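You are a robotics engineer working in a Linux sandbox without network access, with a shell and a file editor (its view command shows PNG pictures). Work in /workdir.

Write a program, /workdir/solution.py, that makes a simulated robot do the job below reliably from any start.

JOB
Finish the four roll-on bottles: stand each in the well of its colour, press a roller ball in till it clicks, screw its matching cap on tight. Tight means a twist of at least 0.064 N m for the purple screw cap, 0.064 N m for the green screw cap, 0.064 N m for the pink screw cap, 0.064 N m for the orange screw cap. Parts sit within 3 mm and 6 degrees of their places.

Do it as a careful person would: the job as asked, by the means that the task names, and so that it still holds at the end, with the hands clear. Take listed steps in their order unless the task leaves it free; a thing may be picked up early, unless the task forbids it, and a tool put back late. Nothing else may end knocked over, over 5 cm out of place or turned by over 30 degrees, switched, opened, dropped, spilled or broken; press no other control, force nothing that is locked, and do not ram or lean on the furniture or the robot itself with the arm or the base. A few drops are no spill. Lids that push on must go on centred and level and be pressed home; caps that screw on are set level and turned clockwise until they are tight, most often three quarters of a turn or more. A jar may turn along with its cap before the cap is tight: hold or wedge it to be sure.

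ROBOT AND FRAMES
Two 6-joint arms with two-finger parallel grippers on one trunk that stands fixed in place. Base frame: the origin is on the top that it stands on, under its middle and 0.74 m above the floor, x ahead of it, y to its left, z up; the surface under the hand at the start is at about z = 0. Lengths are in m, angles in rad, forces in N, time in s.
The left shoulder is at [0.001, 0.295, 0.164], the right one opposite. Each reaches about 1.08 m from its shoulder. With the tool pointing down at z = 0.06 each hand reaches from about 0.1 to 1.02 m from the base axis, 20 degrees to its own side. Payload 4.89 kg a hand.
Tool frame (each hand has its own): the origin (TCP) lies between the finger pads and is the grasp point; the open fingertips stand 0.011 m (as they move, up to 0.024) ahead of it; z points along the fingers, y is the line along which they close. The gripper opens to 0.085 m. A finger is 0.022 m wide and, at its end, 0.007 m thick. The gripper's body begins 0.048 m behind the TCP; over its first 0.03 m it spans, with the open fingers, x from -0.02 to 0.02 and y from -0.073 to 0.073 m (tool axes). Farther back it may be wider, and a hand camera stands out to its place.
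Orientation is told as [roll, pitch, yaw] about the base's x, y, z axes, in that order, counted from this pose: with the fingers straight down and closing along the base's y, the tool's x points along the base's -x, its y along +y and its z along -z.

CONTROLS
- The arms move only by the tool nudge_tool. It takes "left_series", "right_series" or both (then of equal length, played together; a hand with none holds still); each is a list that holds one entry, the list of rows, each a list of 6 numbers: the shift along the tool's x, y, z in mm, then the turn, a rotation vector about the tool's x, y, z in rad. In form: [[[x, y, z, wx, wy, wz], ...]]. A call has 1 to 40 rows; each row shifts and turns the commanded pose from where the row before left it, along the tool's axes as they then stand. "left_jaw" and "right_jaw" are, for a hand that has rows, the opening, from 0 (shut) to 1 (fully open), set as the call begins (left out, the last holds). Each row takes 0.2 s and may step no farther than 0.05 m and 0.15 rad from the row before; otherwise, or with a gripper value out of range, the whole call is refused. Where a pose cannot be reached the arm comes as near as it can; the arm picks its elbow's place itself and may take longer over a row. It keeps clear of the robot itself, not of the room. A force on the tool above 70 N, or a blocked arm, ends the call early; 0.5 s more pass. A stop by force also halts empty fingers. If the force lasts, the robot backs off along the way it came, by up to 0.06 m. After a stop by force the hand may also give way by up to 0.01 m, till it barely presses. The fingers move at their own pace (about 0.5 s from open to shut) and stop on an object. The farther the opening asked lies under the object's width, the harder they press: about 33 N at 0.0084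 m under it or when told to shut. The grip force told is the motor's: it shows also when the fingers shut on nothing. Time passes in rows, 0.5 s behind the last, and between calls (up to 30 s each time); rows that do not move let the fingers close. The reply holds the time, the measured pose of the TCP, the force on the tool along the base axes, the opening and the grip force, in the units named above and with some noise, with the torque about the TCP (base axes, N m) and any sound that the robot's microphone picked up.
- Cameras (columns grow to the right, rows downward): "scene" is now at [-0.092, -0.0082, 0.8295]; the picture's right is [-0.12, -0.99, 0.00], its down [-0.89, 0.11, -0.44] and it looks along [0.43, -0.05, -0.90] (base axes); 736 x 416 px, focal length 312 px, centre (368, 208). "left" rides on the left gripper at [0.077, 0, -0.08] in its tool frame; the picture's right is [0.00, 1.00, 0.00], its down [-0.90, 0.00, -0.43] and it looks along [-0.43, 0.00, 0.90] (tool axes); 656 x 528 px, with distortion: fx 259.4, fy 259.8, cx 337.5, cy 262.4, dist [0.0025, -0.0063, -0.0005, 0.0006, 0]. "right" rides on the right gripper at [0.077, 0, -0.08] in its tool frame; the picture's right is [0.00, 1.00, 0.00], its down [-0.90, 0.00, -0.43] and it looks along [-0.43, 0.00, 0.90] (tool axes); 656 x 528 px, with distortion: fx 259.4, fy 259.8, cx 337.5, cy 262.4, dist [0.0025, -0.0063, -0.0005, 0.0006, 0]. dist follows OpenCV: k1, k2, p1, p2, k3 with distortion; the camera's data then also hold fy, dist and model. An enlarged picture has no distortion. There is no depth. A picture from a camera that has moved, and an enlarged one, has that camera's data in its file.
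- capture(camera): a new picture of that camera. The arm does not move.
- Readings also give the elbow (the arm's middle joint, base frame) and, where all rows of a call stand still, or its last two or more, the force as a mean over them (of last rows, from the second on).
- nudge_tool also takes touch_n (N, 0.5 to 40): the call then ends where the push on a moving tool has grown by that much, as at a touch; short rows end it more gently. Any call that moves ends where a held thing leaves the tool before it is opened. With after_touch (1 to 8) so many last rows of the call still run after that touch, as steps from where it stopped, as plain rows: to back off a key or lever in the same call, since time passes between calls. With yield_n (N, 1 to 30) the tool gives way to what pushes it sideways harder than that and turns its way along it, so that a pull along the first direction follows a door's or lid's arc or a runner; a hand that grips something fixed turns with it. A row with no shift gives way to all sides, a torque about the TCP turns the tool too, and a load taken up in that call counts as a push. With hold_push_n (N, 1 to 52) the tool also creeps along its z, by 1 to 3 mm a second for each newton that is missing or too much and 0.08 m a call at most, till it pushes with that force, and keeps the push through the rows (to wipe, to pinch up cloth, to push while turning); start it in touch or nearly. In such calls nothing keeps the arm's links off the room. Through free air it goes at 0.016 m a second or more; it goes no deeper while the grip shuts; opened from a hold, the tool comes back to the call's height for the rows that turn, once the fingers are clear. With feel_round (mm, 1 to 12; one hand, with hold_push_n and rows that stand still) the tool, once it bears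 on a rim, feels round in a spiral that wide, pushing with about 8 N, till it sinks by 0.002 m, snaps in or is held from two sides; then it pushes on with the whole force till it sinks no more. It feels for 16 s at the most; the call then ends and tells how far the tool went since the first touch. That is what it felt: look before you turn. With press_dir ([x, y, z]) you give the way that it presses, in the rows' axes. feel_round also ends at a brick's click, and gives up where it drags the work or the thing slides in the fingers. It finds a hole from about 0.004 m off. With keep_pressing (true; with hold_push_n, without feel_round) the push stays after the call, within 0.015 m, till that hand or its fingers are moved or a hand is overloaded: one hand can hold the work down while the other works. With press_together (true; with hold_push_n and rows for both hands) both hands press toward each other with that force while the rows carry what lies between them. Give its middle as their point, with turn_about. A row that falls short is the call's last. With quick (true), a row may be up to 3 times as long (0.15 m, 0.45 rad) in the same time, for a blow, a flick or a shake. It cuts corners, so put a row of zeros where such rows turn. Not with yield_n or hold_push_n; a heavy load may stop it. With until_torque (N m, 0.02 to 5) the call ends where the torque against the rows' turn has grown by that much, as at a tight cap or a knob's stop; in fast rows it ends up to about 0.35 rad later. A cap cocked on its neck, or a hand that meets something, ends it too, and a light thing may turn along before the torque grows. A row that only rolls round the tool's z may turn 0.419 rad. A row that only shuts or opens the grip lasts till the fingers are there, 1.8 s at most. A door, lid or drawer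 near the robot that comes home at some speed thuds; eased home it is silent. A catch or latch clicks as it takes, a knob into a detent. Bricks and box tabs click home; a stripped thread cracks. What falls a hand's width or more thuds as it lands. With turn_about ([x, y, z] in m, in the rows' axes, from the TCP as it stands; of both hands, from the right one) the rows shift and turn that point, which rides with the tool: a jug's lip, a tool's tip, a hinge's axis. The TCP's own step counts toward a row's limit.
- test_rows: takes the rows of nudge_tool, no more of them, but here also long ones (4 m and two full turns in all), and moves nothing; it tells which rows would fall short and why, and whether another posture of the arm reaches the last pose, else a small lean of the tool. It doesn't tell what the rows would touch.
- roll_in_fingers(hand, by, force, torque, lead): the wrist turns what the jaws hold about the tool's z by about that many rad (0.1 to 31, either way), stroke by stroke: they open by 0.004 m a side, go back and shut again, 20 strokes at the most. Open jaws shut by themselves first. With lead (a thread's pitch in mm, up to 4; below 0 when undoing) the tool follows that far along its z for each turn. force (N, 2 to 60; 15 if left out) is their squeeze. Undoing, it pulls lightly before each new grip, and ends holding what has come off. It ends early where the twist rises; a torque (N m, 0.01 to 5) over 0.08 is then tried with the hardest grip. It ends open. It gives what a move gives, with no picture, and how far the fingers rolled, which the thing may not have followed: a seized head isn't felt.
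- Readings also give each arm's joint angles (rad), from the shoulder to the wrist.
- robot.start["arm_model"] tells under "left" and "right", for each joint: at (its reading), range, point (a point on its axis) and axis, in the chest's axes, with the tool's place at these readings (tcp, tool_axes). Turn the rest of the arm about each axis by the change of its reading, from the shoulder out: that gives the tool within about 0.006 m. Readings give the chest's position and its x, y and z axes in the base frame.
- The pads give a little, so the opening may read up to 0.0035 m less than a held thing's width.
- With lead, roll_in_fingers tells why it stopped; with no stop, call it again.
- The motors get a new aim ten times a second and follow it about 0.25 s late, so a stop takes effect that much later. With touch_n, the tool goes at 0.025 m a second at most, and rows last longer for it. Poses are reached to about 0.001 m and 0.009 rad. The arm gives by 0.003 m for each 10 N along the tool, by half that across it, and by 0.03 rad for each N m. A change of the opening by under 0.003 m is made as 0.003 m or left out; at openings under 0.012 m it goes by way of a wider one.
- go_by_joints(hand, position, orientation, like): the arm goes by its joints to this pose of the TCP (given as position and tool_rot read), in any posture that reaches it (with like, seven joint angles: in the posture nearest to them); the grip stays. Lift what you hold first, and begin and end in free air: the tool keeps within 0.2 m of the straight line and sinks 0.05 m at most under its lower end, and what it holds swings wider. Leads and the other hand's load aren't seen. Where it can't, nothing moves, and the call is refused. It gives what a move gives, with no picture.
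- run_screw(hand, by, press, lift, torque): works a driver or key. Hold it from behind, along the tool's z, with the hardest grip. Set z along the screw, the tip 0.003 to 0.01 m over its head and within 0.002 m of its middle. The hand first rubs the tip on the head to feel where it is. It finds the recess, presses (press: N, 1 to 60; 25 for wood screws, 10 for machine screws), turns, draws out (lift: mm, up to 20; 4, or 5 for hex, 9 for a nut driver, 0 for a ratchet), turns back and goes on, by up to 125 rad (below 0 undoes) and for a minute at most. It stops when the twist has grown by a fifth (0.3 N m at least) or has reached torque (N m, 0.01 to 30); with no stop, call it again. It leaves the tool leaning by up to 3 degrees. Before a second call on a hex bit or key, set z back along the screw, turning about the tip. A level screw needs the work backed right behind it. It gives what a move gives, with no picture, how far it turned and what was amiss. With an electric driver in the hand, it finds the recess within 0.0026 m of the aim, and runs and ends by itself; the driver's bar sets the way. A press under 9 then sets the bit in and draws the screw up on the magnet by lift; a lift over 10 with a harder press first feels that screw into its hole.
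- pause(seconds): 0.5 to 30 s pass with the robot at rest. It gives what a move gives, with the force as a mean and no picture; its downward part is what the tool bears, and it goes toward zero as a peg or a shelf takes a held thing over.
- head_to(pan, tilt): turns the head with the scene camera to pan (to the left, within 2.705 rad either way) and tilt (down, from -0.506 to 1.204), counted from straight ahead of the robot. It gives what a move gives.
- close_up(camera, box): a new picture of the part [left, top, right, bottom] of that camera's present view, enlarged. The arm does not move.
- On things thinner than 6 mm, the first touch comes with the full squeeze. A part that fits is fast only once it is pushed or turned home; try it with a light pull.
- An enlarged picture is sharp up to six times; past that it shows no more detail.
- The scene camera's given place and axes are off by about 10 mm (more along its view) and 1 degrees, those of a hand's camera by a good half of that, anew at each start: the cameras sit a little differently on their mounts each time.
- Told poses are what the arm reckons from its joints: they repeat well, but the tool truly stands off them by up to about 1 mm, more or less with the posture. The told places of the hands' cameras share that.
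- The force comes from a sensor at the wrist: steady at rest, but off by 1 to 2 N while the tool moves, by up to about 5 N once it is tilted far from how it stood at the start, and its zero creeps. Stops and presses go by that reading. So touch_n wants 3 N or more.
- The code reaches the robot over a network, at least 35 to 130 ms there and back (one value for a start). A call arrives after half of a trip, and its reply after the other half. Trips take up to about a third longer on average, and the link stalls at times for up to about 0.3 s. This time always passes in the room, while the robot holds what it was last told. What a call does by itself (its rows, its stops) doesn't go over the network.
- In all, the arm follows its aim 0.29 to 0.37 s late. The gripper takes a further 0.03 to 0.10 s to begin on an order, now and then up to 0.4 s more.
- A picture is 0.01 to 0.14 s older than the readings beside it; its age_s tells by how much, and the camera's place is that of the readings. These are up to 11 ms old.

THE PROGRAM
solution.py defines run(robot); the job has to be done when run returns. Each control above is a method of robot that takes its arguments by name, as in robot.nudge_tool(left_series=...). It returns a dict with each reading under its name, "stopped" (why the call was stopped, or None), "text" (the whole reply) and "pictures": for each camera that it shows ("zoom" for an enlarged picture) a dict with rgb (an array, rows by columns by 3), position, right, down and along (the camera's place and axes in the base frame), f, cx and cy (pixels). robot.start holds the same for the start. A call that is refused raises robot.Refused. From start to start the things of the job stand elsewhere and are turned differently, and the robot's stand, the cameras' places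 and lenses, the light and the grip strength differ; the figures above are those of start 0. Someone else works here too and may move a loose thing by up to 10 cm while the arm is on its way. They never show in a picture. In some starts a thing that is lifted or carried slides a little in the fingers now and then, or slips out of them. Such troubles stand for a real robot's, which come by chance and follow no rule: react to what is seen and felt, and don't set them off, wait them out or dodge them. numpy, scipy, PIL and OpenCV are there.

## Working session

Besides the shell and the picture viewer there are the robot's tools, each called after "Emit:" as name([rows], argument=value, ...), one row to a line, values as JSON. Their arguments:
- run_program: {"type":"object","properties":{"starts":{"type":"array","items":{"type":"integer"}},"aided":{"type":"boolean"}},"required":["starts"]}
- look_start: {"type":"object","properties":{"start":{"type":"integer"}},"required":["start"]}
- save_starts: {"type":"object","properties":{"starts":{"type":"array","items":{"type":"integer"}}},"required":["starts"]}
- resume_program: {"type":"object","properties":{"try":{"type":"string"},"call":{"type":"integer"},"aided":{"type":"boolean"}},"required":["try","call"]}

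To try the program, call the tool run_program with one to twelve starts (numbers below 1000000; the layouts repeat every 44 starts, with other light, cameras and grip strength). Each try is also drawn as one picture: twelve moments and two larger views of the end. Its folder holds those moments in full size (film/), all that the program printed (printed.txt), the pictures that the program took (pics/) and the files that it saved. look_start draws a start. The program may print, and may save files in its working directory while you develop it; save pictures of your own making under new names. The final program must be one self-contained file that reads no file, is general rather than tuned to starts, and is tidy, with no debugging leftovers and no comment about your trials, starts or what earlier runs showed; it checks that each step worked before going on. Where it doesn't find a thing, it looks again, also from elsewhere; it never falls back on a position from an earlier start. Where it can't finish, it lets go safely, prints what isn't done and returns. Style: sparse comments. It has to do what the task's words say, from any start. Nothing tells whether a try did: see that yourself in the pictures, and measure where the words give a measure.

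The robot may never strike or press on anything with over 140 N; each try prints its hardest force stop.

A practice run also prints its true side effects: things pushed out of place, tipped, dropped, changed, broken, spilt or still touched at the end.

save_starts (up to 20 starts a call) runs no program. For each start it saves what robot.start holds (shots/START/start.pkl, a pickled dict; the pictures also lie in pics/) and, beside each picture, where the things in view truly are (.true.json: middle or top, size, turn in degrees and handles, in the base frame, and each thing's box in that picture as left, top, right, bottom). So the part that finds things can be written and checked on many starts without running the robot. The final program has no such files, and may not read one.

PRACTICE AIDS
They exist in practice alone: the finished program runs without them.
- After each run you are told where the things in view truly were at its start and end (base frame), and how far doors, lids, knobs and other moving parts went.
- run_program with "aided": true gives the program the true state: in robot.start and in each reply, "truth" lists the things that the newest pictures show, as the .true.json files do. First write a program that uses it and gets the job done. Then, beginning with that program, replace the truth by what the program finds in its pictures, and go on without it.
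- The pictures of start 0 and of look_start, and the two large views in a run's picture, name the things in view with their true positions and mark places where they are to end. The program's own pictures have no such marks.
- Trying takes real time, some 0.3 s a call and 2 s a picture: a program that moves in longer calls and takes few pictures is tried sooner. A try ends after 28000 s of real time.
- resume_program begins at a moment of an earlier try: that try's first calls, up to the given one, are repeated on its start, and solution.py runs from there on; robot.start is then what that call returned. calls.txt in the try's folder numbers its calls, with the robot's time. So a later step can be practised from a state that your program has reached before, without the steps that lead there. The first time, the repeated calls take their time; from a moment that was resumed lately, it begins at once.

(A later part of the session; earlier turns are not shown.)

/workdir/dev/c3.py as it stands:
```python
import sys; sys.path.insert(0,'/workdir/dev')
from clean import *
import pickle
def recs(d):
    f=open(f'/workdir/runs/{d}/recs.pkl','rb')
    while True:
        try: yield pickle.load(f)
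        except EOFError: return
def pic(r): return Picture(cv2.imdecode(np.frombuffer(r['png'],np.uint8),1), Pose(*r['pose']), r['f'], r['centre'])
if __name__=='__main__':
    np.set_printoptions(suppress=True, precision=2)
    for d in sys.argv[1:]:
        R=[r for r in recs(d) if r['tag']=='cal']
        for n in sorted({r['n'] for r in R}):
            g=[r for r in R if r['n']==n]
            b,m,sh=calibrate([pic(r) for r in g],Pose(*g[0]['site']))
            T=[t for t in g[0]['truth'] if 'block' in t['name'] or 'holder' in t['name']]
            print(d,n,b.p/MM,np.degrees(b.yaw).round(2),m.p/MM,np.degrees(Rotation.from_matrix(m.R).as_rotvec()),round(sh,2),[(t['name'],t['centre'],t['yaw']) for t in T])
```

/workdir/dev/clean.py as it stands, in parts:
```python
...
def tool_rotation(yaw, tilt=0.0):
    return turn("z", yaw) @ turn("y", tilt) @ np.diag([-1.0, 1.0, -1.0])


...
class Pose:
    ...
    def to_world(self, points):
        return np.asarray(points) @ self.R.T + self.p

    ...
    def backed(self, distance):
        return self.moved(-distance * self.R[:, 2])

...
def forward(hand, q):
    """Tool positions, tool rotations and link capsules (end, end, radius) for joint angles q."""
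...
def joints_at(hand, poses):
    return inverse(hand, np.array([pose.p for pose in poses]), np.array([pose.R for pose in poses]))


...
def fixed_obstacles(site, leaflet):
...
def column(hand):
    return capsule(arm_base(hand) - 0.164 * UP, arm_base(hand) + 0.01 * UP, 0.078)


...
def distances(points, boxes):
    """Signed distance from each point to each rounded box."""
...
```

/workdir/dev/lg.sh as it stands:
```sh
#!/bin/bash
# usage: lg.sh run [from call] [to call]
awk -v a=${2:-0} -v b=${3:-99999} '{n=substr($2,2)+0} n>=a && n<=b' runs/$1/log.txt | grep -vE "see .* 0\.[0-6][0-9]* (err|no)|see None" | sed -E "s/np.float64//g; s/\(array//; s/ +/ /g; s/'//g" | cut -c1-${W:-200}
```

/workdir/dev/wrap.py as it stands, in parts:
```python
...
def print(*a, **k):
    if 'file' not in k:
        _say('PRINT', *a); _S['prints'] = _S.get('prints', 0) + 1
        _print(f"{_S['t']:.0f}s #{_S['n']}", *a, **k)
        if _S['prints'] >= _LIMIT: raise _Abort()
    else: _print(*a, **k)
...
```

Emit:
run_program(starts=[74,75,35,36,37,39,40,41,42,43,48,90], aided=true)

```text
start 74: the program ran to its end; ended at 718 s after 483 calls; force stops 0; side effects: none; picture: runs/030_start74/film.png
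truly, at the start (base frame, m): lavender oil bottle middle [0.062, 0.224, 0.013], turned 177.0 degrees; mint oil bottle middle [0.141, 0.293, 0.048], turned -58.0 degrees; rose oil bottle middle [0.186, 0.302, 0.048], turned 96.0 degrees; orange oil bottle middle [0.063, 0.129, 0.013], turned 122.0 degrees; roller ball middle [0.342, -0.181, 0.031], turned -88.0 degrees; purple screw cap middle [0.361, -0.361, 0.024], turned 175.0 degrees; roller ball middle [0.343, -0.226, 0.031], turned -88.0 degrees; green screw cap middle [0.238, -0.419, 0.012], turned 86.0 degrees; roller ball middle [0.345, -0.271, 0.031], turned -88.0 degrees; pink screw cap middle [0.255, -0.248, 0.024], turned -142.0 degrees; roller ball middle [0.346, -0.316, 0.031], turned -88.0 degrees; orange screw cap middle [0.208, -0.26, 0.024], turned 176.0 degrees; roll-on bottle leaflet middle [0.52, 0.058, 0.133], turned -86.0 degrees; grey work board middle [0.266, -0.016, 0.014], turned -88.0 degrees; capping block middle [0.246, -0.017, 0.03], turned -88.0 degrees
truly, at the end (base frame, m): lavender oil bottle middle [0.243, 0.067, 0.06], turned -91.0 degrees; mint oil bottle middle [0.245, 0.011, 0.06], turned -91.0 degrees; rose oil bottle middle [0.247, -0.045, 0.06], turned 89.0 degrees; orange oil bottle middle [0.249, -0.101, 0.06], turned -91.0 degrees; roller ball middle [0.243, 0.067, 0.098], turned -59.0 degrees; purple screw cap middle [0.243, 0.067, 0.098], turned -76.0 degrees; green screw cap middle [0.245, 0.011, 0.098], turned -128.0 degrees; pink screw cap middle [0.247, -0.045, 0.098], turned 9.0 degrees; roller ball middle [0.249, -0.101, 0.098], turned -59.0 degrees; orange screw cap middle [0.249, -0.101, 0.098], turned 110.0 degrees; capping block middle [0.246, -0.017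, 0.03], turned -88.0 degrees; grey work board middle [0.266, -0.016, 0.014], turned -88.0 degrees; roll-on bottle leaflet middle [0.52, 0.058, 0.133], turned -86.0 degrees
t 718.3 calls 483 real 1593

start 75: the program ran to its end; ended at 660 s after 422 calls; force stops 0; side effects: none; picture: runs/030_start75/film.png
truly, at the start (base frame, m): lavender oil bottle middle [0.494, 0.303, 0.048], turned -117.0 degrees; mint oil bottle middle [0.45, 0.122, 0.048], turned -160.0 degrees; rose oil bottle middle [0.486, 0.377, 0.048], turned 23.0 degrees; orange oil bottle middle [0.474, 0.073, 0.048], turned 55.0 degrees; roller ball middle [0.405, -0.123, 0.031], turned -96.0 degrees; purple screw cap middle [0.3, -0.205, 0.024], turned -83.0 degrees; roller ball middle [0.4, -0.168, 0.031], turned -96.0 degrees; green screw cap middle [0.322, -0.29, 0.024], turned -21.0 degrees; roller ball middle [0.396, -0.212, 0.031], turned -96.0 degrees; pink screw cap middle [0.439, -0.033, 0.024], turned 130.0 degrees; roller ball middle [0.391, -0.257, 0.031], turned -96.0 degrees; orange screw cap middle [0.225, -0.153, 0.024], turned 89.0 degrees; roll-on bottle leaflet middle [0.606, 0.047, 0.133], turned -95.0 degrees; capping block middle [0.332, 0.053, 0.03], turned -96.0 degrees; grey work board middle [0.352, 0.051, 0.014], turned -96.0 degrees
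truly, at the end (base frame, m): lavender oil bottle middle [0.34, 0.136, 0.06], turned -98.0 degrees; mint oil bottle middle [0.335, 0.08, 0.06], turned 172.0 degrees; rose oil bottle middle [0.329, 0.025, 0.06], turned -9.0 degrees; orange oil bottle middle [0.323, -0.031, 0.06], turned -9.0 degrees; purple screw cap middle [0.34, 0.136, 0.098], turned 172.0 degrees; green screw cap middle [0.335, 0.08, 0.098], turned 23.0 degrees; pink screw cap middle [0.329, 0.025, 0.098], turned 167.0 degrees; roller ball middle [0.323, -0.031, 0.098], turned -47.0 degrees; orange screw cap middle [0.323, -0.031, 0.098], turned 125.0 degrees; capping block middle [0.332, 0.053, 0.03], turned -96.0 degrees; grey work board middle [0.352, 0.051, 0.014], turned -96.0 degrees; roll-on bottle leaflet middle [0.606, 0.047, 0.133], turned -95.0 degrees
t 660.0 calls 422 real 1473

start 35: the program ran to its end; ended at 776 s after 503 calls; force stops 0; side effects: none; picture: runs/030_start35/film.png
truly, at the start (base frame, m): lavender oil bottle middle [0.326, 0.12, 0.048], turned -56.0 degrees; mint oil bottle middle [0.22, 0.246, 0.048], turned -18.0 degrees; rose oil bottle middle [0.339, 0.257, 0.048], turned 38.0 degrees; orange oil bottle middle [0.222, 0.388, 0.013], turned 7.0 degrees; roller ball middle [0.407, -0.162, 0.031], turned -76.0 degrees; purple screw cap middle [0.448, -0.156, 0.024], turned 61.0 degrees; roller ball middle [0.419, -0.205, 0.031], turned -76.0 degrees; green screw cap middle [0.238, -0.31, 0.024], turned 69.0 degrees; roller ball middle [0.43, -0.249, 0.031], turned -76.0 degrees; pink screw cap middle [0.347, -0.314, 0.024], turned -163.0 degrees; roller ball middle [0.441, -0.292, 0.031], turned -76.0 degrees; orange screw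 cap middle [0.198, -0.028, 0.024], turned -82.0 degrees; roll-on bottle leaflet middle [0.563, 0.031, 0.133], turned -78.0 degrees; capping block middle [0.279, -0.022, 0.03], turned -76.0 degrees; grey work board middle [0.298, -0.017, 0.014], turned -76.0 degrees
truly, at the end (base frame, m): lavender oil bottle middle [0.258, 0.059, 0.06], turned -78.0 degrees; mint oil bottle middle [0.272, 0.005, 0.06], turned -78.0 degrees; rose oil bottle middle [0.286, -0.049, 0.06], turned 12.0 degrees; orange oil bottle middle [0.3, -0.103, 0.06], turned -168.0 degrees; roller ball middle [0.258, 0.059, 0.098], turned -34.0 degrees; purple screw cap middle [0.258, 0.059, 0.098], turned 43.0 degrees; green screw cap middle [0.272, 0.005, 0.098], turned -61.0 degrees; pink screw cap middle [0.286, -0.049, 0.098], turned -52.0 degrees; roller ball middle [0.3, -0.103, 0.098], turned -64.0 degrees; orange screw cap middle [0.3, -0.103, 0.098], turned -23.0 degrees; capping block middle [0.279, -0.022, 0.03], turned -76.0 degrees; grey work board middle [0.298, -0.017, 0.014], turned -76.0 degrees; roll-on bottle leaflet middle [0.563, 0.031, 0.133], turned -78.0 degrees
75s #70 green cap: stopped in row 5 (left hand): the held thing left the tool; the commanded pose is now the measured one
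88s #80 purple bottle: stopped in row 4 (left hand): the held thing left the tool; the commanded pose is now the measured one
128s #116 green bottle: stopped in row 5 (left hand): the held thing left the tool; the commanded pose is now the measured one
t 776.2 calls 503 real 1624

start 36: the program ran to its end; ended at 731 s after 483 calls; force stops 0; side effects: none; picture: runs/030_start36/film.png
truly, at the start (base frame, m): lavender oil bottle middle [0.442, 0.168, 0.048], turned 20.0 degrees; mint oil bottle middle [0.377, 0.146, 0.048], turned 154.0 degrees; rose oil bottle middle [0.123, 0.266, 0.013], turned -74.0 degrees; orange oil bottle middle [0.262, 0.227, 0.048], turned -88.0 degrees; roller ball middle [0.435, -0.164, 0.031], turned -82.0 degrees; purple screw cap middle [0.432, 0.008, 0.024], turned 115.0 degrees; roller ball middle [0.442, -0.209, 0.031], turned -82.0 degrees; green screw cap middle [0.14, 0.024, 0.012], turned 133.0 degrees; roller ball middle [0.448, -0.253, 0.031], turned -82.0 degrees; pink screw cap middle [0.23, 0.02, 0.024], turned -112.0 degrees; roller ball middle [0.454, -0.298, 0.031], turned -82.0 degrees; orange screw cap middle [0.453, -0.366, 0.012], turned -71.0 degrees; roll-on bottle leaflet middle [0.616, 0.07, 0.133], turned -82.0 degrees; capping block middle [0.322, -0.011, 0.03], turned -82.0 degrees; grey work board middle [0.342, -0.008, 0.014], turned -82.0 degrees
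truly, at the end (base frame, m): lavender oil bottle middle [0.311, 0.072, 0.06], turned 5.0 degrees; mint oil bottle middle [0.319, 0.017, 0.06], turned 95.0 degrees; rose oil bottle middle [0.327, -0.039, 0.06], turned -175.0 degrees; orange oil bottle middle [0.335, -0.094, 0.06], turned -85.0 degrees; purple screw cap middle [0.311, 0.072, 0.098], turned -162.0 degrees; green screw cap middle [0.319, 0.017, 0.098], turned 119.0 degrees; pink screw cap middle [0.327, -0.039, 0.098], turned -148.0 degrees; roller ball middle [0.335, -0.094, 0.098], turned -77.0 degrees; orange screw cap middle [0.335, -0.094, 0.098], turned 137.0 degrees; capping block middle [0.323, -0.011, 0.03], turned -82.0 degrees; grey work board middle [0.342, -0.008, 0.014], turned -82.0 degrees; roll-on bottle leaflet middle [0.616, 0.07, 0.133], turned -82.0 degrees
t 731.3 calls 483 real 1516

start 37: the program ran to its end; ended at 609 s after 391 calls; force stops 0; side effects: none; picture: runs/030_start37/film.png
truly, at the start (base frame, m): lavender oil bottle middle [0.31, -0.056, 0.048], turned -106.0 degrees; mint oil bottle middle [0.162, 0.127, 0.048], turned -77.0 degrees; rose oil bottle middle [0.335, 0.257, 0.048], turned 81.0 degrees; orange oil bottle middle [0.118, 0.002, 0.048], turned 163.0 degrees; roller ball middle [0.27, -0.121, 0.031], turned -103.0 degrees; purple screw cap middle [0.331, -0.104, 0.024], turned 175.0 degrees; roller ball middle [0.259, -0.164, 0.031], turned -103.0 degrees; green screw cap middle [0.331, -0.292, 0.012], turned 5.0 degrees; roller ball middle [0.249, -0.208, 0.031], turned -103.0 degrees; pink screw cap middle [0.05, -0.193, 0.024], turned -63.0 degrees; roller ball middle [0.238, -0.252, 0.031], turned -103.0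 degrees; orange screw cap middle [0.145, -0.169, 0.024], turned 130.0 degrees; roll-on bottle leaflet middle [0.504, 0.004, 0.133], turned -103.0 degrees; capping block middle [0.221, 0.063, 0.03], turned -103.0 degrees; grey work board middle [0.24, 0.059, 0.014], turned -103.0 degrees
truly, at the end (base frame, m): lavender oil bottle middle [0.24, 0.145, 0.06], turned -106.0 degrees; mint oil bottle middle [0.228, 0.09, 0.06], turned -106.0 degrees; rose oil bottle middle [0.214, 0.036, 0.06], turned 74.0 degrees; orange oil bottle middle [0.202, -0.018, 0.06], turned 164.0 degrees; roller ball middle [0.24, 0.145, 0.098], turned -59.0 degrees; purple screw cap middle [0.24, 0.145, 0.098], turned -83.0 degrees; roller ball middle [0.228, 0.09, 0.098], turned -59.0 degrees; green screw cap middle [0.228, 0.09, 0.098], turned 37.0 degrees; roller ball middle [0.214, 0.036, 0.098], turned -60.0 degrees; pink screw cap middle [0.214, 0.036, 0.098], turned -64.0 degrees; roller ball middle [0.202, -0.018, 0.098], turned -59.0 degrees; orange screw cap middle [0.202, -0.018, 0.098], turned 69.0 degrees; capping block middle [0.221, 0.063, 0.03], turned -103.0 degrees; grey work board middle [0.24, 0.059, 0.014], turned -103.0 degrees; roll-on bottle leaflet middle [0.504, 0.004, 0.133], turned -103.0 degrees
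t 609.2 calls 391 real 1369

start 39: the program ran to its end; ended at 657 s after 490 calls; force stops 0; side effects: none; picture: runs/030_start39/film.png
truly, at the start (base frame, m): lavender oil bottle middle [0.43, 0.116, 0.048], turned 104.0 degrees; mint oil bottle middle [0.167, 0.142, 0.013], turned 98.0 degrees; rose oil bottle middle [0.363, 0.208, 0.048], turned 21.0 degrees; orange oil bottle middle [0.399, -0.035, 0.048], turned -120.0 degrees; roller ball middle [0.406, -0.141, 0.031], turned -94.0 degrees; purple screw cap middle [0.245, -0.197, 0.024], turned 178.0 degrees; roller ball middle [0.403, -0.186, 0.031], turned -94.0 degrees; green screw cap middle [0.457, -0.104, 0.024], turned 93.0 degrees; roller ball middle [0.4, -0.231, 0.031], turned -94.0 degrees; pink screw cap middle [0.424, 0.159, 0.024], turned 7.0 degrees; roller ball middle [0.397, -0.275, 0.031], turned -94.0 degrees; orange screw cap middle [0.338, -0.282, 0.024], turned -172.0 degrees; roll-on bottle leaflet middle [0.601, 0.047, 0.133], turned -95.0 degrees; capping block middle [0.328, 0.033, 0.03], turned -94.0 degrees; grey work board middle [0.348, 0.031, 0.014], turned -94.0 degrees
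truly, at the end (base frame, m): lavender oil bottle middle [0.334, 0.116, 0.06], turned 85.0 degrees; mint oil bottle middle [0.33, 0.061, 0.06], turned 83.0 degrees; rose oil bottle middle [0.326, 0.005, 0.06], turned -7.0 degrees; orange oil bottle middle [0.322, -0.051, 0.06], turned -97.0 degrees; purple screw cap middle [0.334, 0.116, 0.098], turned 150.0 degrees; green screw cap middle [0.33, 0.061, 0.098], turned -11.0 degrees; pink screw cap middle [0.326, 0.005, 0.098], turned -32.0 degrees; roller ball middle [0.322, -0.051, 0.098], turned -71.0 degrees; orange screw cap middle [0.322, -0.051, 0.098], turned 136.0 degrees; capping block middle [0.328, 0.033, 0.03], turned -94.0 degrees; grey work board middle [0.348, 0.031, 0.014], turned -94.0 degrees; roll-on bottle leaflet middle [0.601, 0.047, 0.133], turned -95.0 degrees
119s #120 green bottle: stopped in row 4 (left hand): the held thing left the tool; the commanded pose is now the measured one
467s #360 pink cap: the fingers did not close round it
477s #371 pink cap: stopped in row 4 (right hand): the held thing left the tool; the commanded pose is now the measured one
t 657.2 calls 490 real 1483

start 40: the program ran to its end; ended at 686 s after 478 calls; force stops 0; side effects: none; picture: runs/030_start40/film.png
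truly, at the start (base frame, m): mint oil bottle middle [0.396, 0.325, 0.048], turned 146.0 degrees; rose oil bottle middle [0.131, 0.131, 0.013], turned -91.0 degrees; orange oil bottle middle [0.214, 0.245, 0.048], turned -125.0 degrees; roller ball middle [0.422, -0.172, 0.031], turned -85.0 degrees; purple screw cap middle [0.403, -0.017, 0.024], turned -154.0 degrees; roller ball middle [0.426, -0.217, 0.031], turned -85.0 degrees; green screw cap middle [0.383, -0.27, 0.024], turned -164.0 degrees; roller ball middle [0.43, -0.262, 0.031], turned -85.0 degrees; pink screw cap middle [0.469, -0.042, 0.024], turned 122.0 degrees; roller ball middle [0.434, -0.306, 0.031], turned -85.0 degrees; orange screw cap middle [0.188, -0.21, 0.016], turned -171.0 degrees; roll-on bottle leaflet middle [0.604, 0.022, 0.133], turned -87.0 degrees; capping block middle [0.317, -0.013, 0.03], turned -85.0 degrees; grey work board middle [0.337, -0.011, 0.014], turned -85.0 degrees
truly, at the end (base frame, m): lavender oil bottle middle [0.31, 0.07, 0.06], turned -178.0 degrees; mint oil bottle middle [0.315, 0.015, 0.06], turned -178.0 degrees; rose oil bottle middle [0.32, -0.041, 0.06], turned -178.0 degrees; orange oil bottle middle [0.325, -0.097, 0.06], turned -178.0 degrees; purple screw cap middle [0.31, 0.07, 0.098], turned -106.0 degrees; green screw cap middle [0.315, 0.015, 0.098], turned 171.0 degrees; pink screw cap middle [0.32, -0.041, 0.098], turned -16.0 degrees; roller ball middle [0.325, -0.097, 0.098], turned -52.0 degrees; orange screw cap middle [0.325, -0.097, 0.098], turned 8.0 degrees; capping block middle [0.318, -0.013, 0.03], turned -85.0 degrees; grey work board middle [0.337, -0.011, 0.014], turned -85.0 degrees; roll-on bottle leaflet middle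 [0.604, 0.022, 0.133], turned -87.0 degrees
330s #257 pink cap: it is no longer where it was
t 686.2 calls 478 real 1474

start 41: the program ran to its end; ended at 660 s after 439 calls; force stops 0; side effects: none; picture: runs/030_start41/film.png
truly, at the start (base frame, m): lavender oil bottle middle [0.34, 0.057, 0.048], turned 133.0 degrees; mint oil bottle middle [0.389, -0.063, 0.048], turned 65.0 degrees; rose oil bottle middle [0.147, 0.176, 0.048], turned -175.0 degrees; orange oil bottle middle [0.11, 0.235, 0.048], turned 51.0 degrees; roller ball middle [0.382, -0.239, 0.031], turned -81.0 degrees; purple screw cap middle [0.189, -0.217, 0.024], turned 155.0 degrees; roller ball middle [0.389, -0.283, 0.031], turned -81.0 degrees; green screw cap middle [0.202, -0.337, 0.024], turned 117.0 degrees; roller ball middle [0.396, -0.328, 0.031], turned -81.0 degrees; pink screw cap middle [0.145, 0.005, 0.024], turned -79.0 degrees; roller ball middle [0.403, -0.372, 0.031], turned -81.0 degrees; orange screw cap middle [0.463, -0.369, 0.024], turned 126.0 degrees; roll-on bottle leaflet middle [0.539, 0.029, 0.133], turned -78.0 degrees
truly, at the end (base frame, m): lavender oil bottle middle [0.253, -0.005, 0.06], turned 96.0 degrees; mint oil bottle middle [0.261, -0.061, 0.06], turned 6.0 degrees; rose oil bottle middle [0.27, -0.116, 0.06], turned -173.0 degrees; orange oil bottle middle [0.279, -0.171, 0.06], turned 6.0 degrees; roller ball middle [0.253, -0.005, 0.098], turned -14.0 degrees; purple screw cap middle [0.253, -0.005, 0.098], turned -119.0 degrees; roller ball middle [0.261, -0.061, 0.098], turned -14.0 degrees; green screw cap middle [0.261, -0.061, 0.098], turned -124.0 degrees; roller ball middle [0.27, -0.116, 0.098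], turned -15.0 degrees; pink screw cap middle [0.27, -0.116, 0.098], turned -50.0 degrees; orange screw cap middle [0.279, -0.171, 0.098], turned 142.0 degrees; capping block middle [0.266, -0.088, 0.03], turned -81.0 degrees; grey work board middle [0.286, -0.085, 0.014], turned -81.0 degrees; roll-on bottle leaflet middle [0.539, 0.029, 0.133], turned -78.0 degrees
t 659.7 calls 439 real 1455

start 42: the program ran to its end; ended at 661 s after 455 calls; force stops 0; side effects: none; picture: runs/030_start42/film.png
truly, at the start (base frame, m): mint oil bottle middle [0.464, 0.118, 0.048], turned 45.0 degrees; rose oil bottle middle [0.303, 0.264, 0.048], turned 45.0 degrees; orange oil bottle middle [0.228, 0.106, 0.048], turned 17.0 degrees; roller ball middle [0.425, -0.117, 0.031], turned -89.0 degrees; purple screw cap middle [0.345, -0.271, 0.024], turned 111.0 degrees; roller ball middle [0.426, -0.162, 0.031], turned -89.0 degrees; green screw cap middle [0.451, 0.014, 0.024], turned -126.0 degrees; roller ball middle [0.426, -0.207, 0.031], turned -89.0 degrees; pink screw cap middle [0.419, 0.178, 0.024], turned 139.0 degrees; roller ball middle [0.427, -0.252, 0.031], turned -89.0 degrees; orange screw cap middle [0.47, -0.122, 0.024], turned -128.0 degrees; roll-on bottle leaflet middle [0.61, 0.115, 0.133], turned -87.0 degrees; capping block middle [0.334, 0.049, 0.03], turned -89.0 degrees; grey work board middle [0.354, 0.049, 0.014], turned -89.0 degrees
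truly, at the end (base frame, m): lavender oil bottle middle [0.333, 0.133, 0.06], turned 88.0 degrees; mint oil bottle middle [0.334, 0.077, 0.06], turned 88.0 degrees; rose oil bottle middle [0.334, 0.021, 0.06], turned -2.0 degrees; orange oil bottle middle [0.335, -0.035, 0.06], turned -2.0 degrees; roller ball middle [0.333, 0.133, 0.098], turned -92.0 degrees; purple screw cap middle [0.333, 0.133, 0.098], turned 71.0 degrees; green screw cap middle [0.334, 0.077, 0.098], turned 57.0 degrees; pink screw cap middle [0.334, 0.021, 0.098], turned 31.0 degrees; roller ball middle [0.335, -0.035, 0.098], turned -92.0 degrees; orange screw cap middle [0.335, -0.035, 0.098], turned -49.0 degrees; capping block middle [0.334, 0.049, 0.03], turned -89.0 degrees; grey work board middle [0.354, 0.049, 0.014], turned -89.0 degrees; roll-on bottle leaflet middle [0.61, 0.115, 0.133], turned -87.0 degrees
t 660.5 calls 455 real 1474

start 43: the program ran to its end; ended at 677 s after 460 calls; force stops 0; side effects: none; picture: runs/030_start43/film.png
truly, at the start (base frame, m): lavender oil bottle middle [0.441, -0.057, 0.048], turned 46.0 degrees; mint oil bottle middle [0.515, 0.224, 0.013], turned -75.0 degrees; rose oil bottle middle [0.331, 0.2, 0.048], turned -34.0 degrees; orange oil bottle middle [0.225, 0.263, 0.048], turned 93.0 degrees; roller ball middle [0.399, -0.214, 0.031], turned -90.0 degrees; purple screw cap middle [0.436, -0.171, 0.024], turned -157.0 degrees; roller ball middle [0.4, -0.259, 0.031], turned -90.0 degrees; green screw cap middle [0.424, -0.104, 0.024], turned 168.0 degrees; roller ball middle [0.4, -0.304, 0.031], turned -90.0 degrees; pink screw cap middle [0.43, -0.002, 0.024], turned 130.0 degrees; roller ball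 middle [0.4, -0.349, 0.031], turned -90.0 degrees; orange screw cap middle [0.069, -0.113, 0.012], turned 7.0 degrees; roll-on bottle leaflet middle [0.579, -0.071, 0.133], turned -90.0 degrees
truly, at the end (base frame, m): lavender oil bottle middle [0.309, 0.038, 0.06], turned 87.0 degrees; mint oil bottle middle [0.309, -0.018, 0.06], turned 177.0 degrees; rose oil bottle middle [0.309, -0.074, 0.06], turned -93.0 degrees; orange oil bottle middle [0.309, -0.13, 0.06], turned 87.0 degrees; purple screw cap middle [0.309, 0.038, 0.098], turned 3.0 degrees; green screw cap middle [0.309, -0.018, 0.098], turned -142.0 degrees; pink screw cap middle [0.309, -0.074, 0.098], turned -162.0 degrees; roller ball middle [0.309, -0.13, 0.098], turned -63.0 degrees; orange screw cap middle [0.309, -0.13, 0.098], turned 70.0 degrees; capping block middle [0.309, -0.046, 0.03], turned -90.0 degrees; grey work board middle [0.329, -0.046, 0.014], turned -90.0 degrees; roll-on bottle leaflet middle [0.579, -0.071, 0.133], turned -90.0 degrees
t 677.0 calls 460 real 1456

start 48: the program ran to its end; ended at 727 s after 454 calls; force stops 0; side effects: none; picture: runs/030_start48/film.png
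truly, at the start (base frame, m): lavender oil bottle middle [0.377, 0.094, 0.048], turned -35.0 degrees; mint oil bottle middle [0.172, 0.21, 0.048], turned -1.0 degrees; rose oil bottle middle [0.377, 0.146, 0.048], turned -142.0 degrees; orange oil bottle middle [0.428, 0.241, 0.048], turned -52.0 degrees; roller ball middle [0.328, -0.149, 0.031], turned -97.0 degrees; purple screw cap middle [0.143, -0.222, 0.024], turned -106.0 degrees; roller ball middle [0.323, -0.193, 0.031], turned -97.0 degrees; green screw cap middle [0.168, 0.13, 0.024], turned 40.0 degrees; roller ball middle [0.317, -0.238, 0.031], turned -97.0 degrees; pink screw cap middle [0.278, -0.23, 0.024], turned 76.0 degrees; roller ball middle [0.312, -0.283, 0.031], turned -97.0 degrees; roll-on bottle leaflet middle [0.55, -0.027, 0.133], turned -95.0 degrees
truly, at the end (base frame, m): lavender oil bottle middle [0.27, 0.112, 0.06], turned -10.0 degrees; mint oil bottle middle [0.263, 0.056, 0.06], turned -10.0 degrees; rose oil bottle middle [0.256, 0.001, 0.06], turned 170.0 degrees; orange oil bottle middle [0.249, -0.055, 0.06], turned -100.0 degrees; purple screw cap middle [0.27, 0.112, 0.098], turned 99.0 degrees; green screw cap middle [0.263, 0.056, 0.098], turned -55.0 degrees; pink screw cap middle [0.256, 0.001, 0.098], turned 8.0 degrees; roller ball middle [0.249, -0.055, 0.098], turned -77.0 degrees; orange screw cap middle [0.249, -0.055, 0.098], turned -79.0 degrees; capping block middle [0.26, 0.029, 0.03], turned -97.0 degrees; grey work board middle [0.279, 0.026, 0.014], turned -97.0 degrees; roll-on bottle leaflet middle [0.55, -0.027, 0.133], turned -95.0 degrees
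t 727.3 calls 454 real 1546

start 90: the program ran to its end; ended at 689 s after 468 calls; force stops 0; side effects: none; picture: runs/030_start90/film.png
truly, at the start (base frame, m): lavender oil bottle middle [0.291, 0.34, 0.048], turned -126.0 degrees; mint oil bottle middle [0.126, 0.115, 0.048], turned -73.0 degrees; rose oil bottle middle [0.329, 0.448, 0.013], turned -23.0 degrees; orange oil bottle middle [0.32, 0.138, 0.048], turned 146.0 degrees; roller ball middle [0.249, -0.113, 0.031], turned -102.0 degrees; purple screw cap middle [0.297, -0.058, 0.024], turned 31.0 degrees; roller ball middle [0.239, -0.157, 0.031], turned -102.0 degrees; green screw cap middle [0.073, -0.088, 0.024], turned 16.0 degrees; roller ball middle [0.229, -0.201, 0.031], turned -102.0 degrees; pink screw cap middle [0.283, -0.004, 0.024], turned 25.0 degrees; roller ball middle [0.22, -0.245, 0.031], turned -102.0 degrees; orange screw cap middle [0.017, -0.242, 0.024], turned 31.0 degrees; roll-on bottle leaflet middle [0.463, -0.042, 0.133], turned -100.0 degrees; grey work board middle [0.217, 0.065, 0.014], turned -102.0 degrees; capping block middle [0.197, 0.07, 0.03], turned -102.0 degrees
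truly, at the end (base frame, m): lavender oil bottle middle [0.215, 0.152, 0.06], turned -105.0 degrees; mint oil bottle middle [0.203, 0.097, 0.06], turned -105.0 degrees; rose oil bottle middle [0.191, 0.042, 0.06], turned -105.0 degrees; orange oil bottle middle [0.179, -0.012, 0.06], turned 75.0 degrees; purple screw cap middle [0.215, 0.152, 0.098], turned 40.0 degrees; green screw cap middle [0.203, 0.097, 0.098], turned -82.0 degrees; pink screw cap middle [0.191, 0.042, 0.098], turned 15.0 degrees; roller ball middle [0.179, -0.012, 0.098], turned -69.0 degrees; orange screw cap middle [0.179, -0.012, 0.098], turned -175.0 degrees; capping block middle [0.197, 0.07, 0.03], turned -102.0 degrees; grey work board middle [0.217, 0.065, 0.014], turned -102.0 degrees; roll-on bottle leaflet middle [0.463, -0.042, 0.133], turned -100.0 degrees
254s #184 roller ball: stopped in row 4 (left hand): the held thing left the tool; the commanded pose is now the measured one
t 689.1 calls 468 real 1503
```

```bash
cd /workdir && cp -r src dev/src_030; W=135 dev/lg.sh 030_start39 350 384; echo; W=135 dev/lg.sh 030_start35 60 92;  echo; W=135 dev/lg.sh 030_start90 178 200; echo;  W=135 dev/lg.sh 030_start40 245 262
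```

```text
 456.9 #351 plan pink cap lying tip right cost 1.1 down -0.71 cpu 0.1
 459.6 #355 see (pink cap, lying) 0.97 err [ 3.9 -0.2 0. ] tilt 89
 459.6 #355 plan pink cap lying tip right cost -0.6 down -0.71 cpu 0.1
 464.3 #358 r 11 {touch_n: 7} [403.7 238.5 44.3] F [1.1, 1.6, 3.0] Tz -0.13 w 0.04 [the right forearm leant on something, up to 26 N]
 465.2 #359 r 1 {right_jaw: 0.47058823529411764} [403.7 238.5 44.3] F [0.9, 1.9, 3.1] Tz -0.16 w 0.04 [the right forearm leant on somet
 466.7 #360 r 4 {} [365. 237.2 78.7] F [2.3, 1.6, 2.3] Tz -0.15 w 0.04 [the right forearm leant on something, up to 27 N]
 466.7 #360 PRINT pink cap: the fingers did not close round it
 466.7 #360 empty_hands
 466.7 #360 plan pink cap lying tip right cost -0.5 down -0.79 cpu 0.1
 467.7 #364 see (pink cap, lying) 0.97 err [ 2.9 -0.1 -0. ] tilt 89
 467.7 #364 plan pink cap lying tip right cost -0.5 down -0.87 cpu 0.1
 472.9 #367 r 12 {touch_n: 7} [408.3 236.6 41.8] F [1.1, 1.0, 2.4] Tz -0.04 w 0.04 []
 475.4 #369 put_down right tip
 476.9 #371 r 20 {} [407.4 239. 204.6] F [1.6, 1.3, 1.5] Tz -0.07 w 0.0 [stopped in row 4 (right hand): the held thing left the tool; t
 476.9 #371 PRINT pink cap: stopped in row 4 (right hand): the held thing left the tool; the commanded pose is now the measured one
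 476.9 #371 empty_hands
 478.2 #372 search [(cap, 2)]
 485.1 #376 view left True [-212.9 75.2 0. ]
 485.1 #378 see (pink cap, lying) 0.97 err [-0.4 0.4 0. ] tilt 90

 64.9 #63 see (green cap, lying) 0.85 err [ 1.4 -0.4 -0. ] tilt 90
 64.9 #63 plan green cap lying tip left cost 3.3 down -0.87 cpu 0.0
 69.8 #66 l 11 {touch_n: 7} [ 228.4 -306.7 42.2] F [2.6, 0.2, -0.9] Tz -0.09 w 0.0403 []
 72.6 #68 put_down left tip
 74.7 #70 l 21 {} [ 235.7 -308.7 190.7] F [1.1, 0.2, -0.8] Tz -0.06 w 0.0 [heard: thud, stopped in row 5 (left hand): the held thing le
 74.7 #70 PRINT green cap: stopped in row 5 (left hand): the held thing left the tool; the commanded pose is now the measured one
 74.7 #70 empty_hands
 76.1 #71 work_on (bottle, 0) is_due
 76.1 #71 plan purple bottle upright seat left cost 0.9 down -1.0 cpu 0.0
 79.2 #75 see (purple bottle, upright) 0.86 err [ 0.2 0.3 -0.5] tilt 0
 79.2 #75 plan purple bottle upright seat left cost -1.4 down -1.0 cpu 0.0
 84.7 #78 l 12 {touch_n: 7} [326.3 120.4 68.8] F [0.6, 0.0, -1.4] Tz 0.01 w 0.0416 []
 87.5 #80 l 4 {} [326.2 120.2 128.9] F [1.2, 0.4, -0.6] Tz -0.02 w 0.0 [stopped in row 4 (left hand): the held thing left the tool; the
 87.5 #80 PRINT purple bottle: stopped in row 4 (left hand): the held thing left the tool; the commanded pose is now the measured one
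 87.5 #80 empty_hands
 88.8 #81 search [(bottle, 0)]
 91.5 #83 view left True [-125. 82. 0.]
 91.5 #85 see (purple bottle, upright) 0.8 err [ 0.9 0.2 -0.5] tilt 0
 91.5 #86 see (purple bottle, upright) 0.8 err [ 0.9 0.1 -0.5] tilt 0
 91.5 #87 see (purple bottle, upright) 0.8 err [ 1. 0.1 -0.5] tilt 0
 91.5 #89 plan purple bottle upright seat left cost 0.5 down -1.0 cpu 0.0

 246.8 #179 see (roller ball, upright) 0.87 err [ 0.4 0.1 -0. ] tilt 0
 246.8 #179 plan roller ball upright seat left cost -0.8 down -1.0 cpu 0.0
 251.6 #182 l 12 {touch_n: 7} [ 239.6 -156.6 55. ] F [-0.3, -0.4, 0.2] Tz 0.01 w 0.0304 []
 254.1 #184 l 4 {} [ 239.4 -156.7 115.6] F [0.0, -0.5, -0.3] Tz 0.0 w 0.0 [stopped in row 4 (left hand): the held thing left the tool; 
 254.1 #184 PRINT roller ball: stopped in row 4 (left hand): the held thing left the tool; the commanded pose is now the measured one
 254.1 #184 empty_hands
 255.4 #185 search [(ball, 1)]
 270.5 #190 view right True [212.6 89.9 0. ]
 270.5 #199 see (roller ball, upright) 0.8 err [2.4 0.9 9. ] tilt 0
 270.5 #199 plan roller ball upright seat left cost 1.4 down -1.0 cpu 0.0

 320.6 #245 l 7 {} [324.5 -97.9 122.6] F [0.3, 2.8, 21.3] Tz 0.02 w 0.0141 []
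 322.1 #246 l 4 {} [324.9 -98.2 122.2] F [-0.9, 4.1, 27.5] Tz 0.02 w 0.0141 []
 323.6 #247 l 4 {} [325. -98. 120.8] F [-1.3, 5.0, 32.8] Tz 0.01 w 0.0141 [heard: snap]
 327.6 #250 work_on (cap, 2) is_due
 327.6 #250 plan pink cap upright seat left cost 0.3 down -1.0 cpu 0.0
 329.5 #257 PRINT pink cap: it is no longer where it was
 329.5 #257 empty_hands
 329.5 #257 search [(cap, 2)]
 339.1 #261 view right True [209.9 -44.8 0. ]
```

```bash
cd /workdir && grep -H -iE "leant|blocked|rammed|struck" runs/*/log.txt | sed -E "s/np.float64//g" | cut -c1-210; sed -n '350,362p' runs/030_start39/calls.txt | cut -c1-200; ls runs/030_start39 runs/030_start39/film; ls runs/030_start39/pics | tail -40 | tr '\n' ' '; cat runs/0{24,27,30}*/log.txt | grep -oE "\['.*\]$" | sed -E 's/[0-9.]+/N/g' | cut -c1-110 | sort | uniq -c | sort -rn | head -30
```

```text
runs/018_start46/log.txt:cal view blocked right 0
runs/018_start71/log.txt:cal view blocked right 0
runs/030_start39/log.txt: 464.3 #358     r 11 {'touch_n': 7} [403.7 238.5  44.3] F [1.1, 1.6, 3.0] Tz -0.13 w 0.04 ['the right forearm leant on something, up to 26 N']
runs/030_start39/log.txt: 465.2 #359     r 1 {'right_jaw': 0.47058823529411764} [403.7 238.5  44.3] F [0.9, 1.9, 3.1] Tz -0.16 w 0.04 ['the right forearm leant on something, up to 27 N']
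runs/030_start39/log.txt: 466.7 #360     r 4 {} [365.  237.2  78.7] F [2.3, 1.6, 2.3] Tz -0.15 w 0.04 ['the right forearm leant on something, up to 27 N']
runs/030_start75/log.txt: 494.1 #330     r 19 {'touch_n': 4} [410.8 254.3  46.3] F [-2.2, -1.6, 3.0] Tz 0.13 w 0.0238 ['the right forearm leant on something, up to 10 N', 'stopped in row 19 (right hand): the fo
runs/030_start75/log.txt: 495.2 #331     r 1 {'right_jaw': 0.4329411764705882} [410.8 254.3  46.3] F [-2.2, -1.6, 3.1] Tz 0.13 w 0.0367 ['the right forearm leant on something, up to 4 N']
runs/030_start75/log.txt: 496.8 #332     r 4 {} [370.8 253.5  84.5] F [-1.7, -1.9, 2.4] Tz 0.14 w 0.0367 ['the right forearm leant on something, up to 4 N']
350 455.5 s nudge_tool
351 456.9 s nudge_tool
352 457.1 s test_rows
353 459.6 s nudge_tool
354 459.6 s close_up
355 459.8 s close_up
356 460.6 s test_rows
357 461.4 s nudge_tool
358 464.3 s nudge_tool
359 465.2 s nudge_tool
360 466.7 s nudge_tool
361 466.8 s test_rows
362 467.7 s nudge_tool
runs/030_start39:
calls.txt
film
film.png
log.txt
pics
printed.txt
recs.pkl
solution.py

runs/030_start39/film:
00_0s.png
01_23s.png
02_62s.png
03_86s.png
04_112s.png
05_163s.png
06_206s.png
07_284s.png
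08_355s.png
09_438s.png
10_604s.png
11_657s.png
421_zoom.json 421_zoom.png 422_zoom.json 422_zoom.png 424_zoom.json 424_zoom.png 425_zoom.json 425_zoom.png 426_zoom.json 426_zoom.png 427_zoom.json 427_zoom.png 428_zoom.json 428_zoom.png 431_zoom.json 431_zoom.png 434_zoom.json 434_zoom.png 435_zoom.json 435_zoom.png 449_zoom.json 449_zoom.png 450_zoom.json 450_zoom.png 458_zoom.json 458_zoom.png 486_zoom.json 486_zoom.png 489_zoom.json 489_zoom.png 490_zoom.json 490_zoom.png 491_zoom.json 491_zoom.png 504_zoom.json 504_zoom.png 505_zoom.json 505_zoom.png 514_zoom.json 514_zoom.png     415 ['stopped in row N (left hand): the force on the tool changed by as much as was asked; the ']
    321 ['stopped in row N (right hand): the force on the tool changed by as much as was asked; the']
    144 ['heard: snap']
     41 ['stopped in row N (right hand): the torque grew by the amount asked; the commanded pose is ']
     40 ['stopped in row N (left hand): the torque grew by the amount asked; the commanded pose is n']
     34 ['stopped in row N (right hand): the torque grew by the amount asked; the commanded pose is']
     26 ['stopped in row N (left hand): the torque grew by the amount asked; the commanded pose is ']
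     11 ['stopped in row N (left hand): the force on the tool changed by as much as was asked; the c']
      6 ['stopped in row N (left hand): the held thing left the tool; the commanded pose is now the ']
      5 ['the right forearm leant on something, up to N N']
      3 ['stopped in row N (right hand): the held thing left the tool; the commanded pose is now the']
      2 ['heard: thud', 'stopped in row N (left hand): the held thing left the tool; the commanded pose is now the ']
      1 ['the right forearm leant on something, up to N N', 'stopped in row N (right hand): the force on the tool chan
```

```bash
cd /workdir && python3 - <<'E'
import sys; sys.path.insert(0,'dev')
from c3 import *
np.set_printoptions(suppress=True,precision=3,linewidth=160)
r=[r for r in recs('030_start39') if r['n']==355][0]; site=Pose(*r['site'])
cam=Pose(*r['pose']); print(cam.p)
for tilt,yaw in ((np.pi/4,np.pi),(-np.pi/4,0)):
    tool=Pose(np.array([0.4037,0.2385,0.0443]),tool_rotation(yaw+0.03,tilt)); print(tool.R[:,2], tool.backed(0.055).to_world([0.077,0,-0.08]))
    q=joints_at('right',[tool]); print(q); p,R,links=forward('right',q[0])
    for a,b,rad in links: 
        d=distances(np.linspace(a,b,30),fixed_obstacles(site,None)+[column('left')]).min(0)-rad; print(a,b,d.argmin(),d.min().round(3))
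E
cat > solution.py <<'E'
import cv2, numpy as np
def run(robot):
    s = robot.start
    for k in s:
        if k.startswith(('left', 'right')): print(k, s[k])
    ims = [robot.close_up(camera='scene', box=b)['pictures']['zoom']['rgb'] for b in ([0, 0, 736, 416], [100, 150, 560, 410])]
    cv2.imwrite('v.png', np.vstack([cv2.resize(i, (1100, 620)) for i in ims])[..., ::-1])
E
```

```text
[0.251 0.232 0.084]
[ 0.707  0.021 -0.707] [0.363 0.237 0.194]
[[ 1.113  0.8    1.592  2.831  2.245 -2.215]]
[-0.082 -0.35   0.164] [ 0.026 -0.403  0.164] 9 0.046
[-0.064 -0.359  0.164] [ 0.071 -0.085  0.46 ] 13 0.053
[ 0.053 -0.077  0.46 ] [ 0.18  -0.139  0.46 ] 13 0.028
[ 0.189 -0.143  0.46 ] [0.307 0.096 0.173] 2 0.082
[0.324 0.087 0.173] [0.193 0.152 0.173] 2 0.081
[0.183 0.132 0.162] [0.233 0.233 0.215] 12 0.102
[0.215 0.233 0.233] [0.303 0.235 0.145] 2 0.081
[ 0.707  0.021 -0.707] [0.254 0.234 0.085]
[[1.113 0.8   1.592 2.831 2.245 0.927]]
[-0.082 -0.35   0.164] [ 0.026 -0.403  0.164] 9 0.046
[-0.064 -0.359  0.164] [ 0.071 -0.085  0.46 ] 13 0.053
[ 0.053 -0.077  0.46 ] [ 0.18  -0.139  0.46 ] 13 0.028
[ 0.189 -0.143  0.46 ] [0.307 0.096 0.173] 2 0.082
[0.324 0.087 0.173] [0.193 0.152 0.173] 2 0.081
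[0.183 0.132 0.162] [0.233 0.233 0.215] 12 0.102
[0.215 0.233 0.233] [0.303 0.235 0.145] 2 0.081
```

Emit:
resume_program(try="030_start39", call=358, aided=true)

```text
start 39: the program ran to its end; ended at 464 s after 2 calls; force stops 0; side effects: ro lavender cap is still touched; picture: runs/031_start39/film.png
truly, at the start (base frame, m): lavender oil bottle middle [0.43, 0.116, 0.048], turned 104.0 degrees; mint oil bottle middle [0.167, 0.142, 0.013], turned 98.0 degrees; rose oil bottle middle [0.363, 0.208, 0.048], turned 21.0 degrees; orange oil bottle middle [0.399, -0.035, 0.048], turned -120.0 degrees; roller ball middle [0.406, -0.141, 0.031], turned -94.0 degrees; purple screw cap middle [0.245, -0.197, 0.024], turned 178.0 degrees; roller ball middle [0.403, -0.186, 0.031], turned -94.0 degrees; green screw cap middle [0.457, -0.104, 0.024], turned 93.0 degrees; roller ball middle [0.4, -0.231, 0.031], turned -94.0 degrees; pink screw cap middle [0.424, 0.159, 0.024], turned 7.0 degrees; roller ball middle [0.397, -0.275, 0.031], turned -94.0 degrees; orange screw cap middle [0.338, -0.282, 0.024], turned -172.0 degrees; roll-on bottle leaflet middle [0.601, 0.047, 0.133], turned -95.0 degrees; capping block middle [0.328, 0.033, 0.03], turned -94.0 degrees; grey work board middle [0.348, 0.031, 0.014], turned -94.0 degrees
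truly, at the end (base frame, m): lavender oil bottle middle [0.335, 0.116, 0.06], turned 84.0 degrees; mint oil bottle middle [0.33, 0.061, 0.06], turned 83.0 degrees; rose oil bottle middle [0.326, 0.005, 0.06], turned -5.0 degrees; orange oil bottle middle [0.322, -0.051, 0.06], turned -95.0 degrees; green screw cap middle [0.33, 0.061, 0.098], turned -11.0 degrees; pink screw cap middle [0.417, 0.237, 0.024], turned 87.0 degrees; roller ball middle [0.322, -0.051, 0.098], turned -69.0 degrees; capping block middle [0.328, 0.033, 0.03], turned -94.0 degrees; grey work board middle [0.348, 0.031, 0.014], turned -94.0 degrees; roll-on bottle leaflet middle [0.601, 0.047, 0.133], turned -95.0 degrees
left_position [0.0264, 0.1339, 0.499]
left_tool_rot [0.002, 0.0, -1.196]
left_force [0.3, -0.3, -0.9]
left_ft_torque [0.07, 0.03, -0.04]
left_width 0.0275
left_gripper_force 0.0
left_joint angles [1.206, -0.452, 0.0, 1.503, 1.052, 1.573, 0.009]
left_elbow [-0.0134, 0.5909, 0.546]
right_position [0.4037, 0.2385, 0.0444]
right_tool_rot [0.009, -0.791, -0.002]
right_force [1.1, 1.6, 3.0]
right_ft_torque [-0.16, 0.44, -0.13]
right_width 0.04
right_gripper_force 0.1
right_joint angles [1.117, 0.803, 0.0, 1.583, 2.812, 2.258, 0.96]
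right_elbow [0.1881, -0.1421, 0.4589]
right joints allow a turn about the tool's z of [2.094, -4.014]
```

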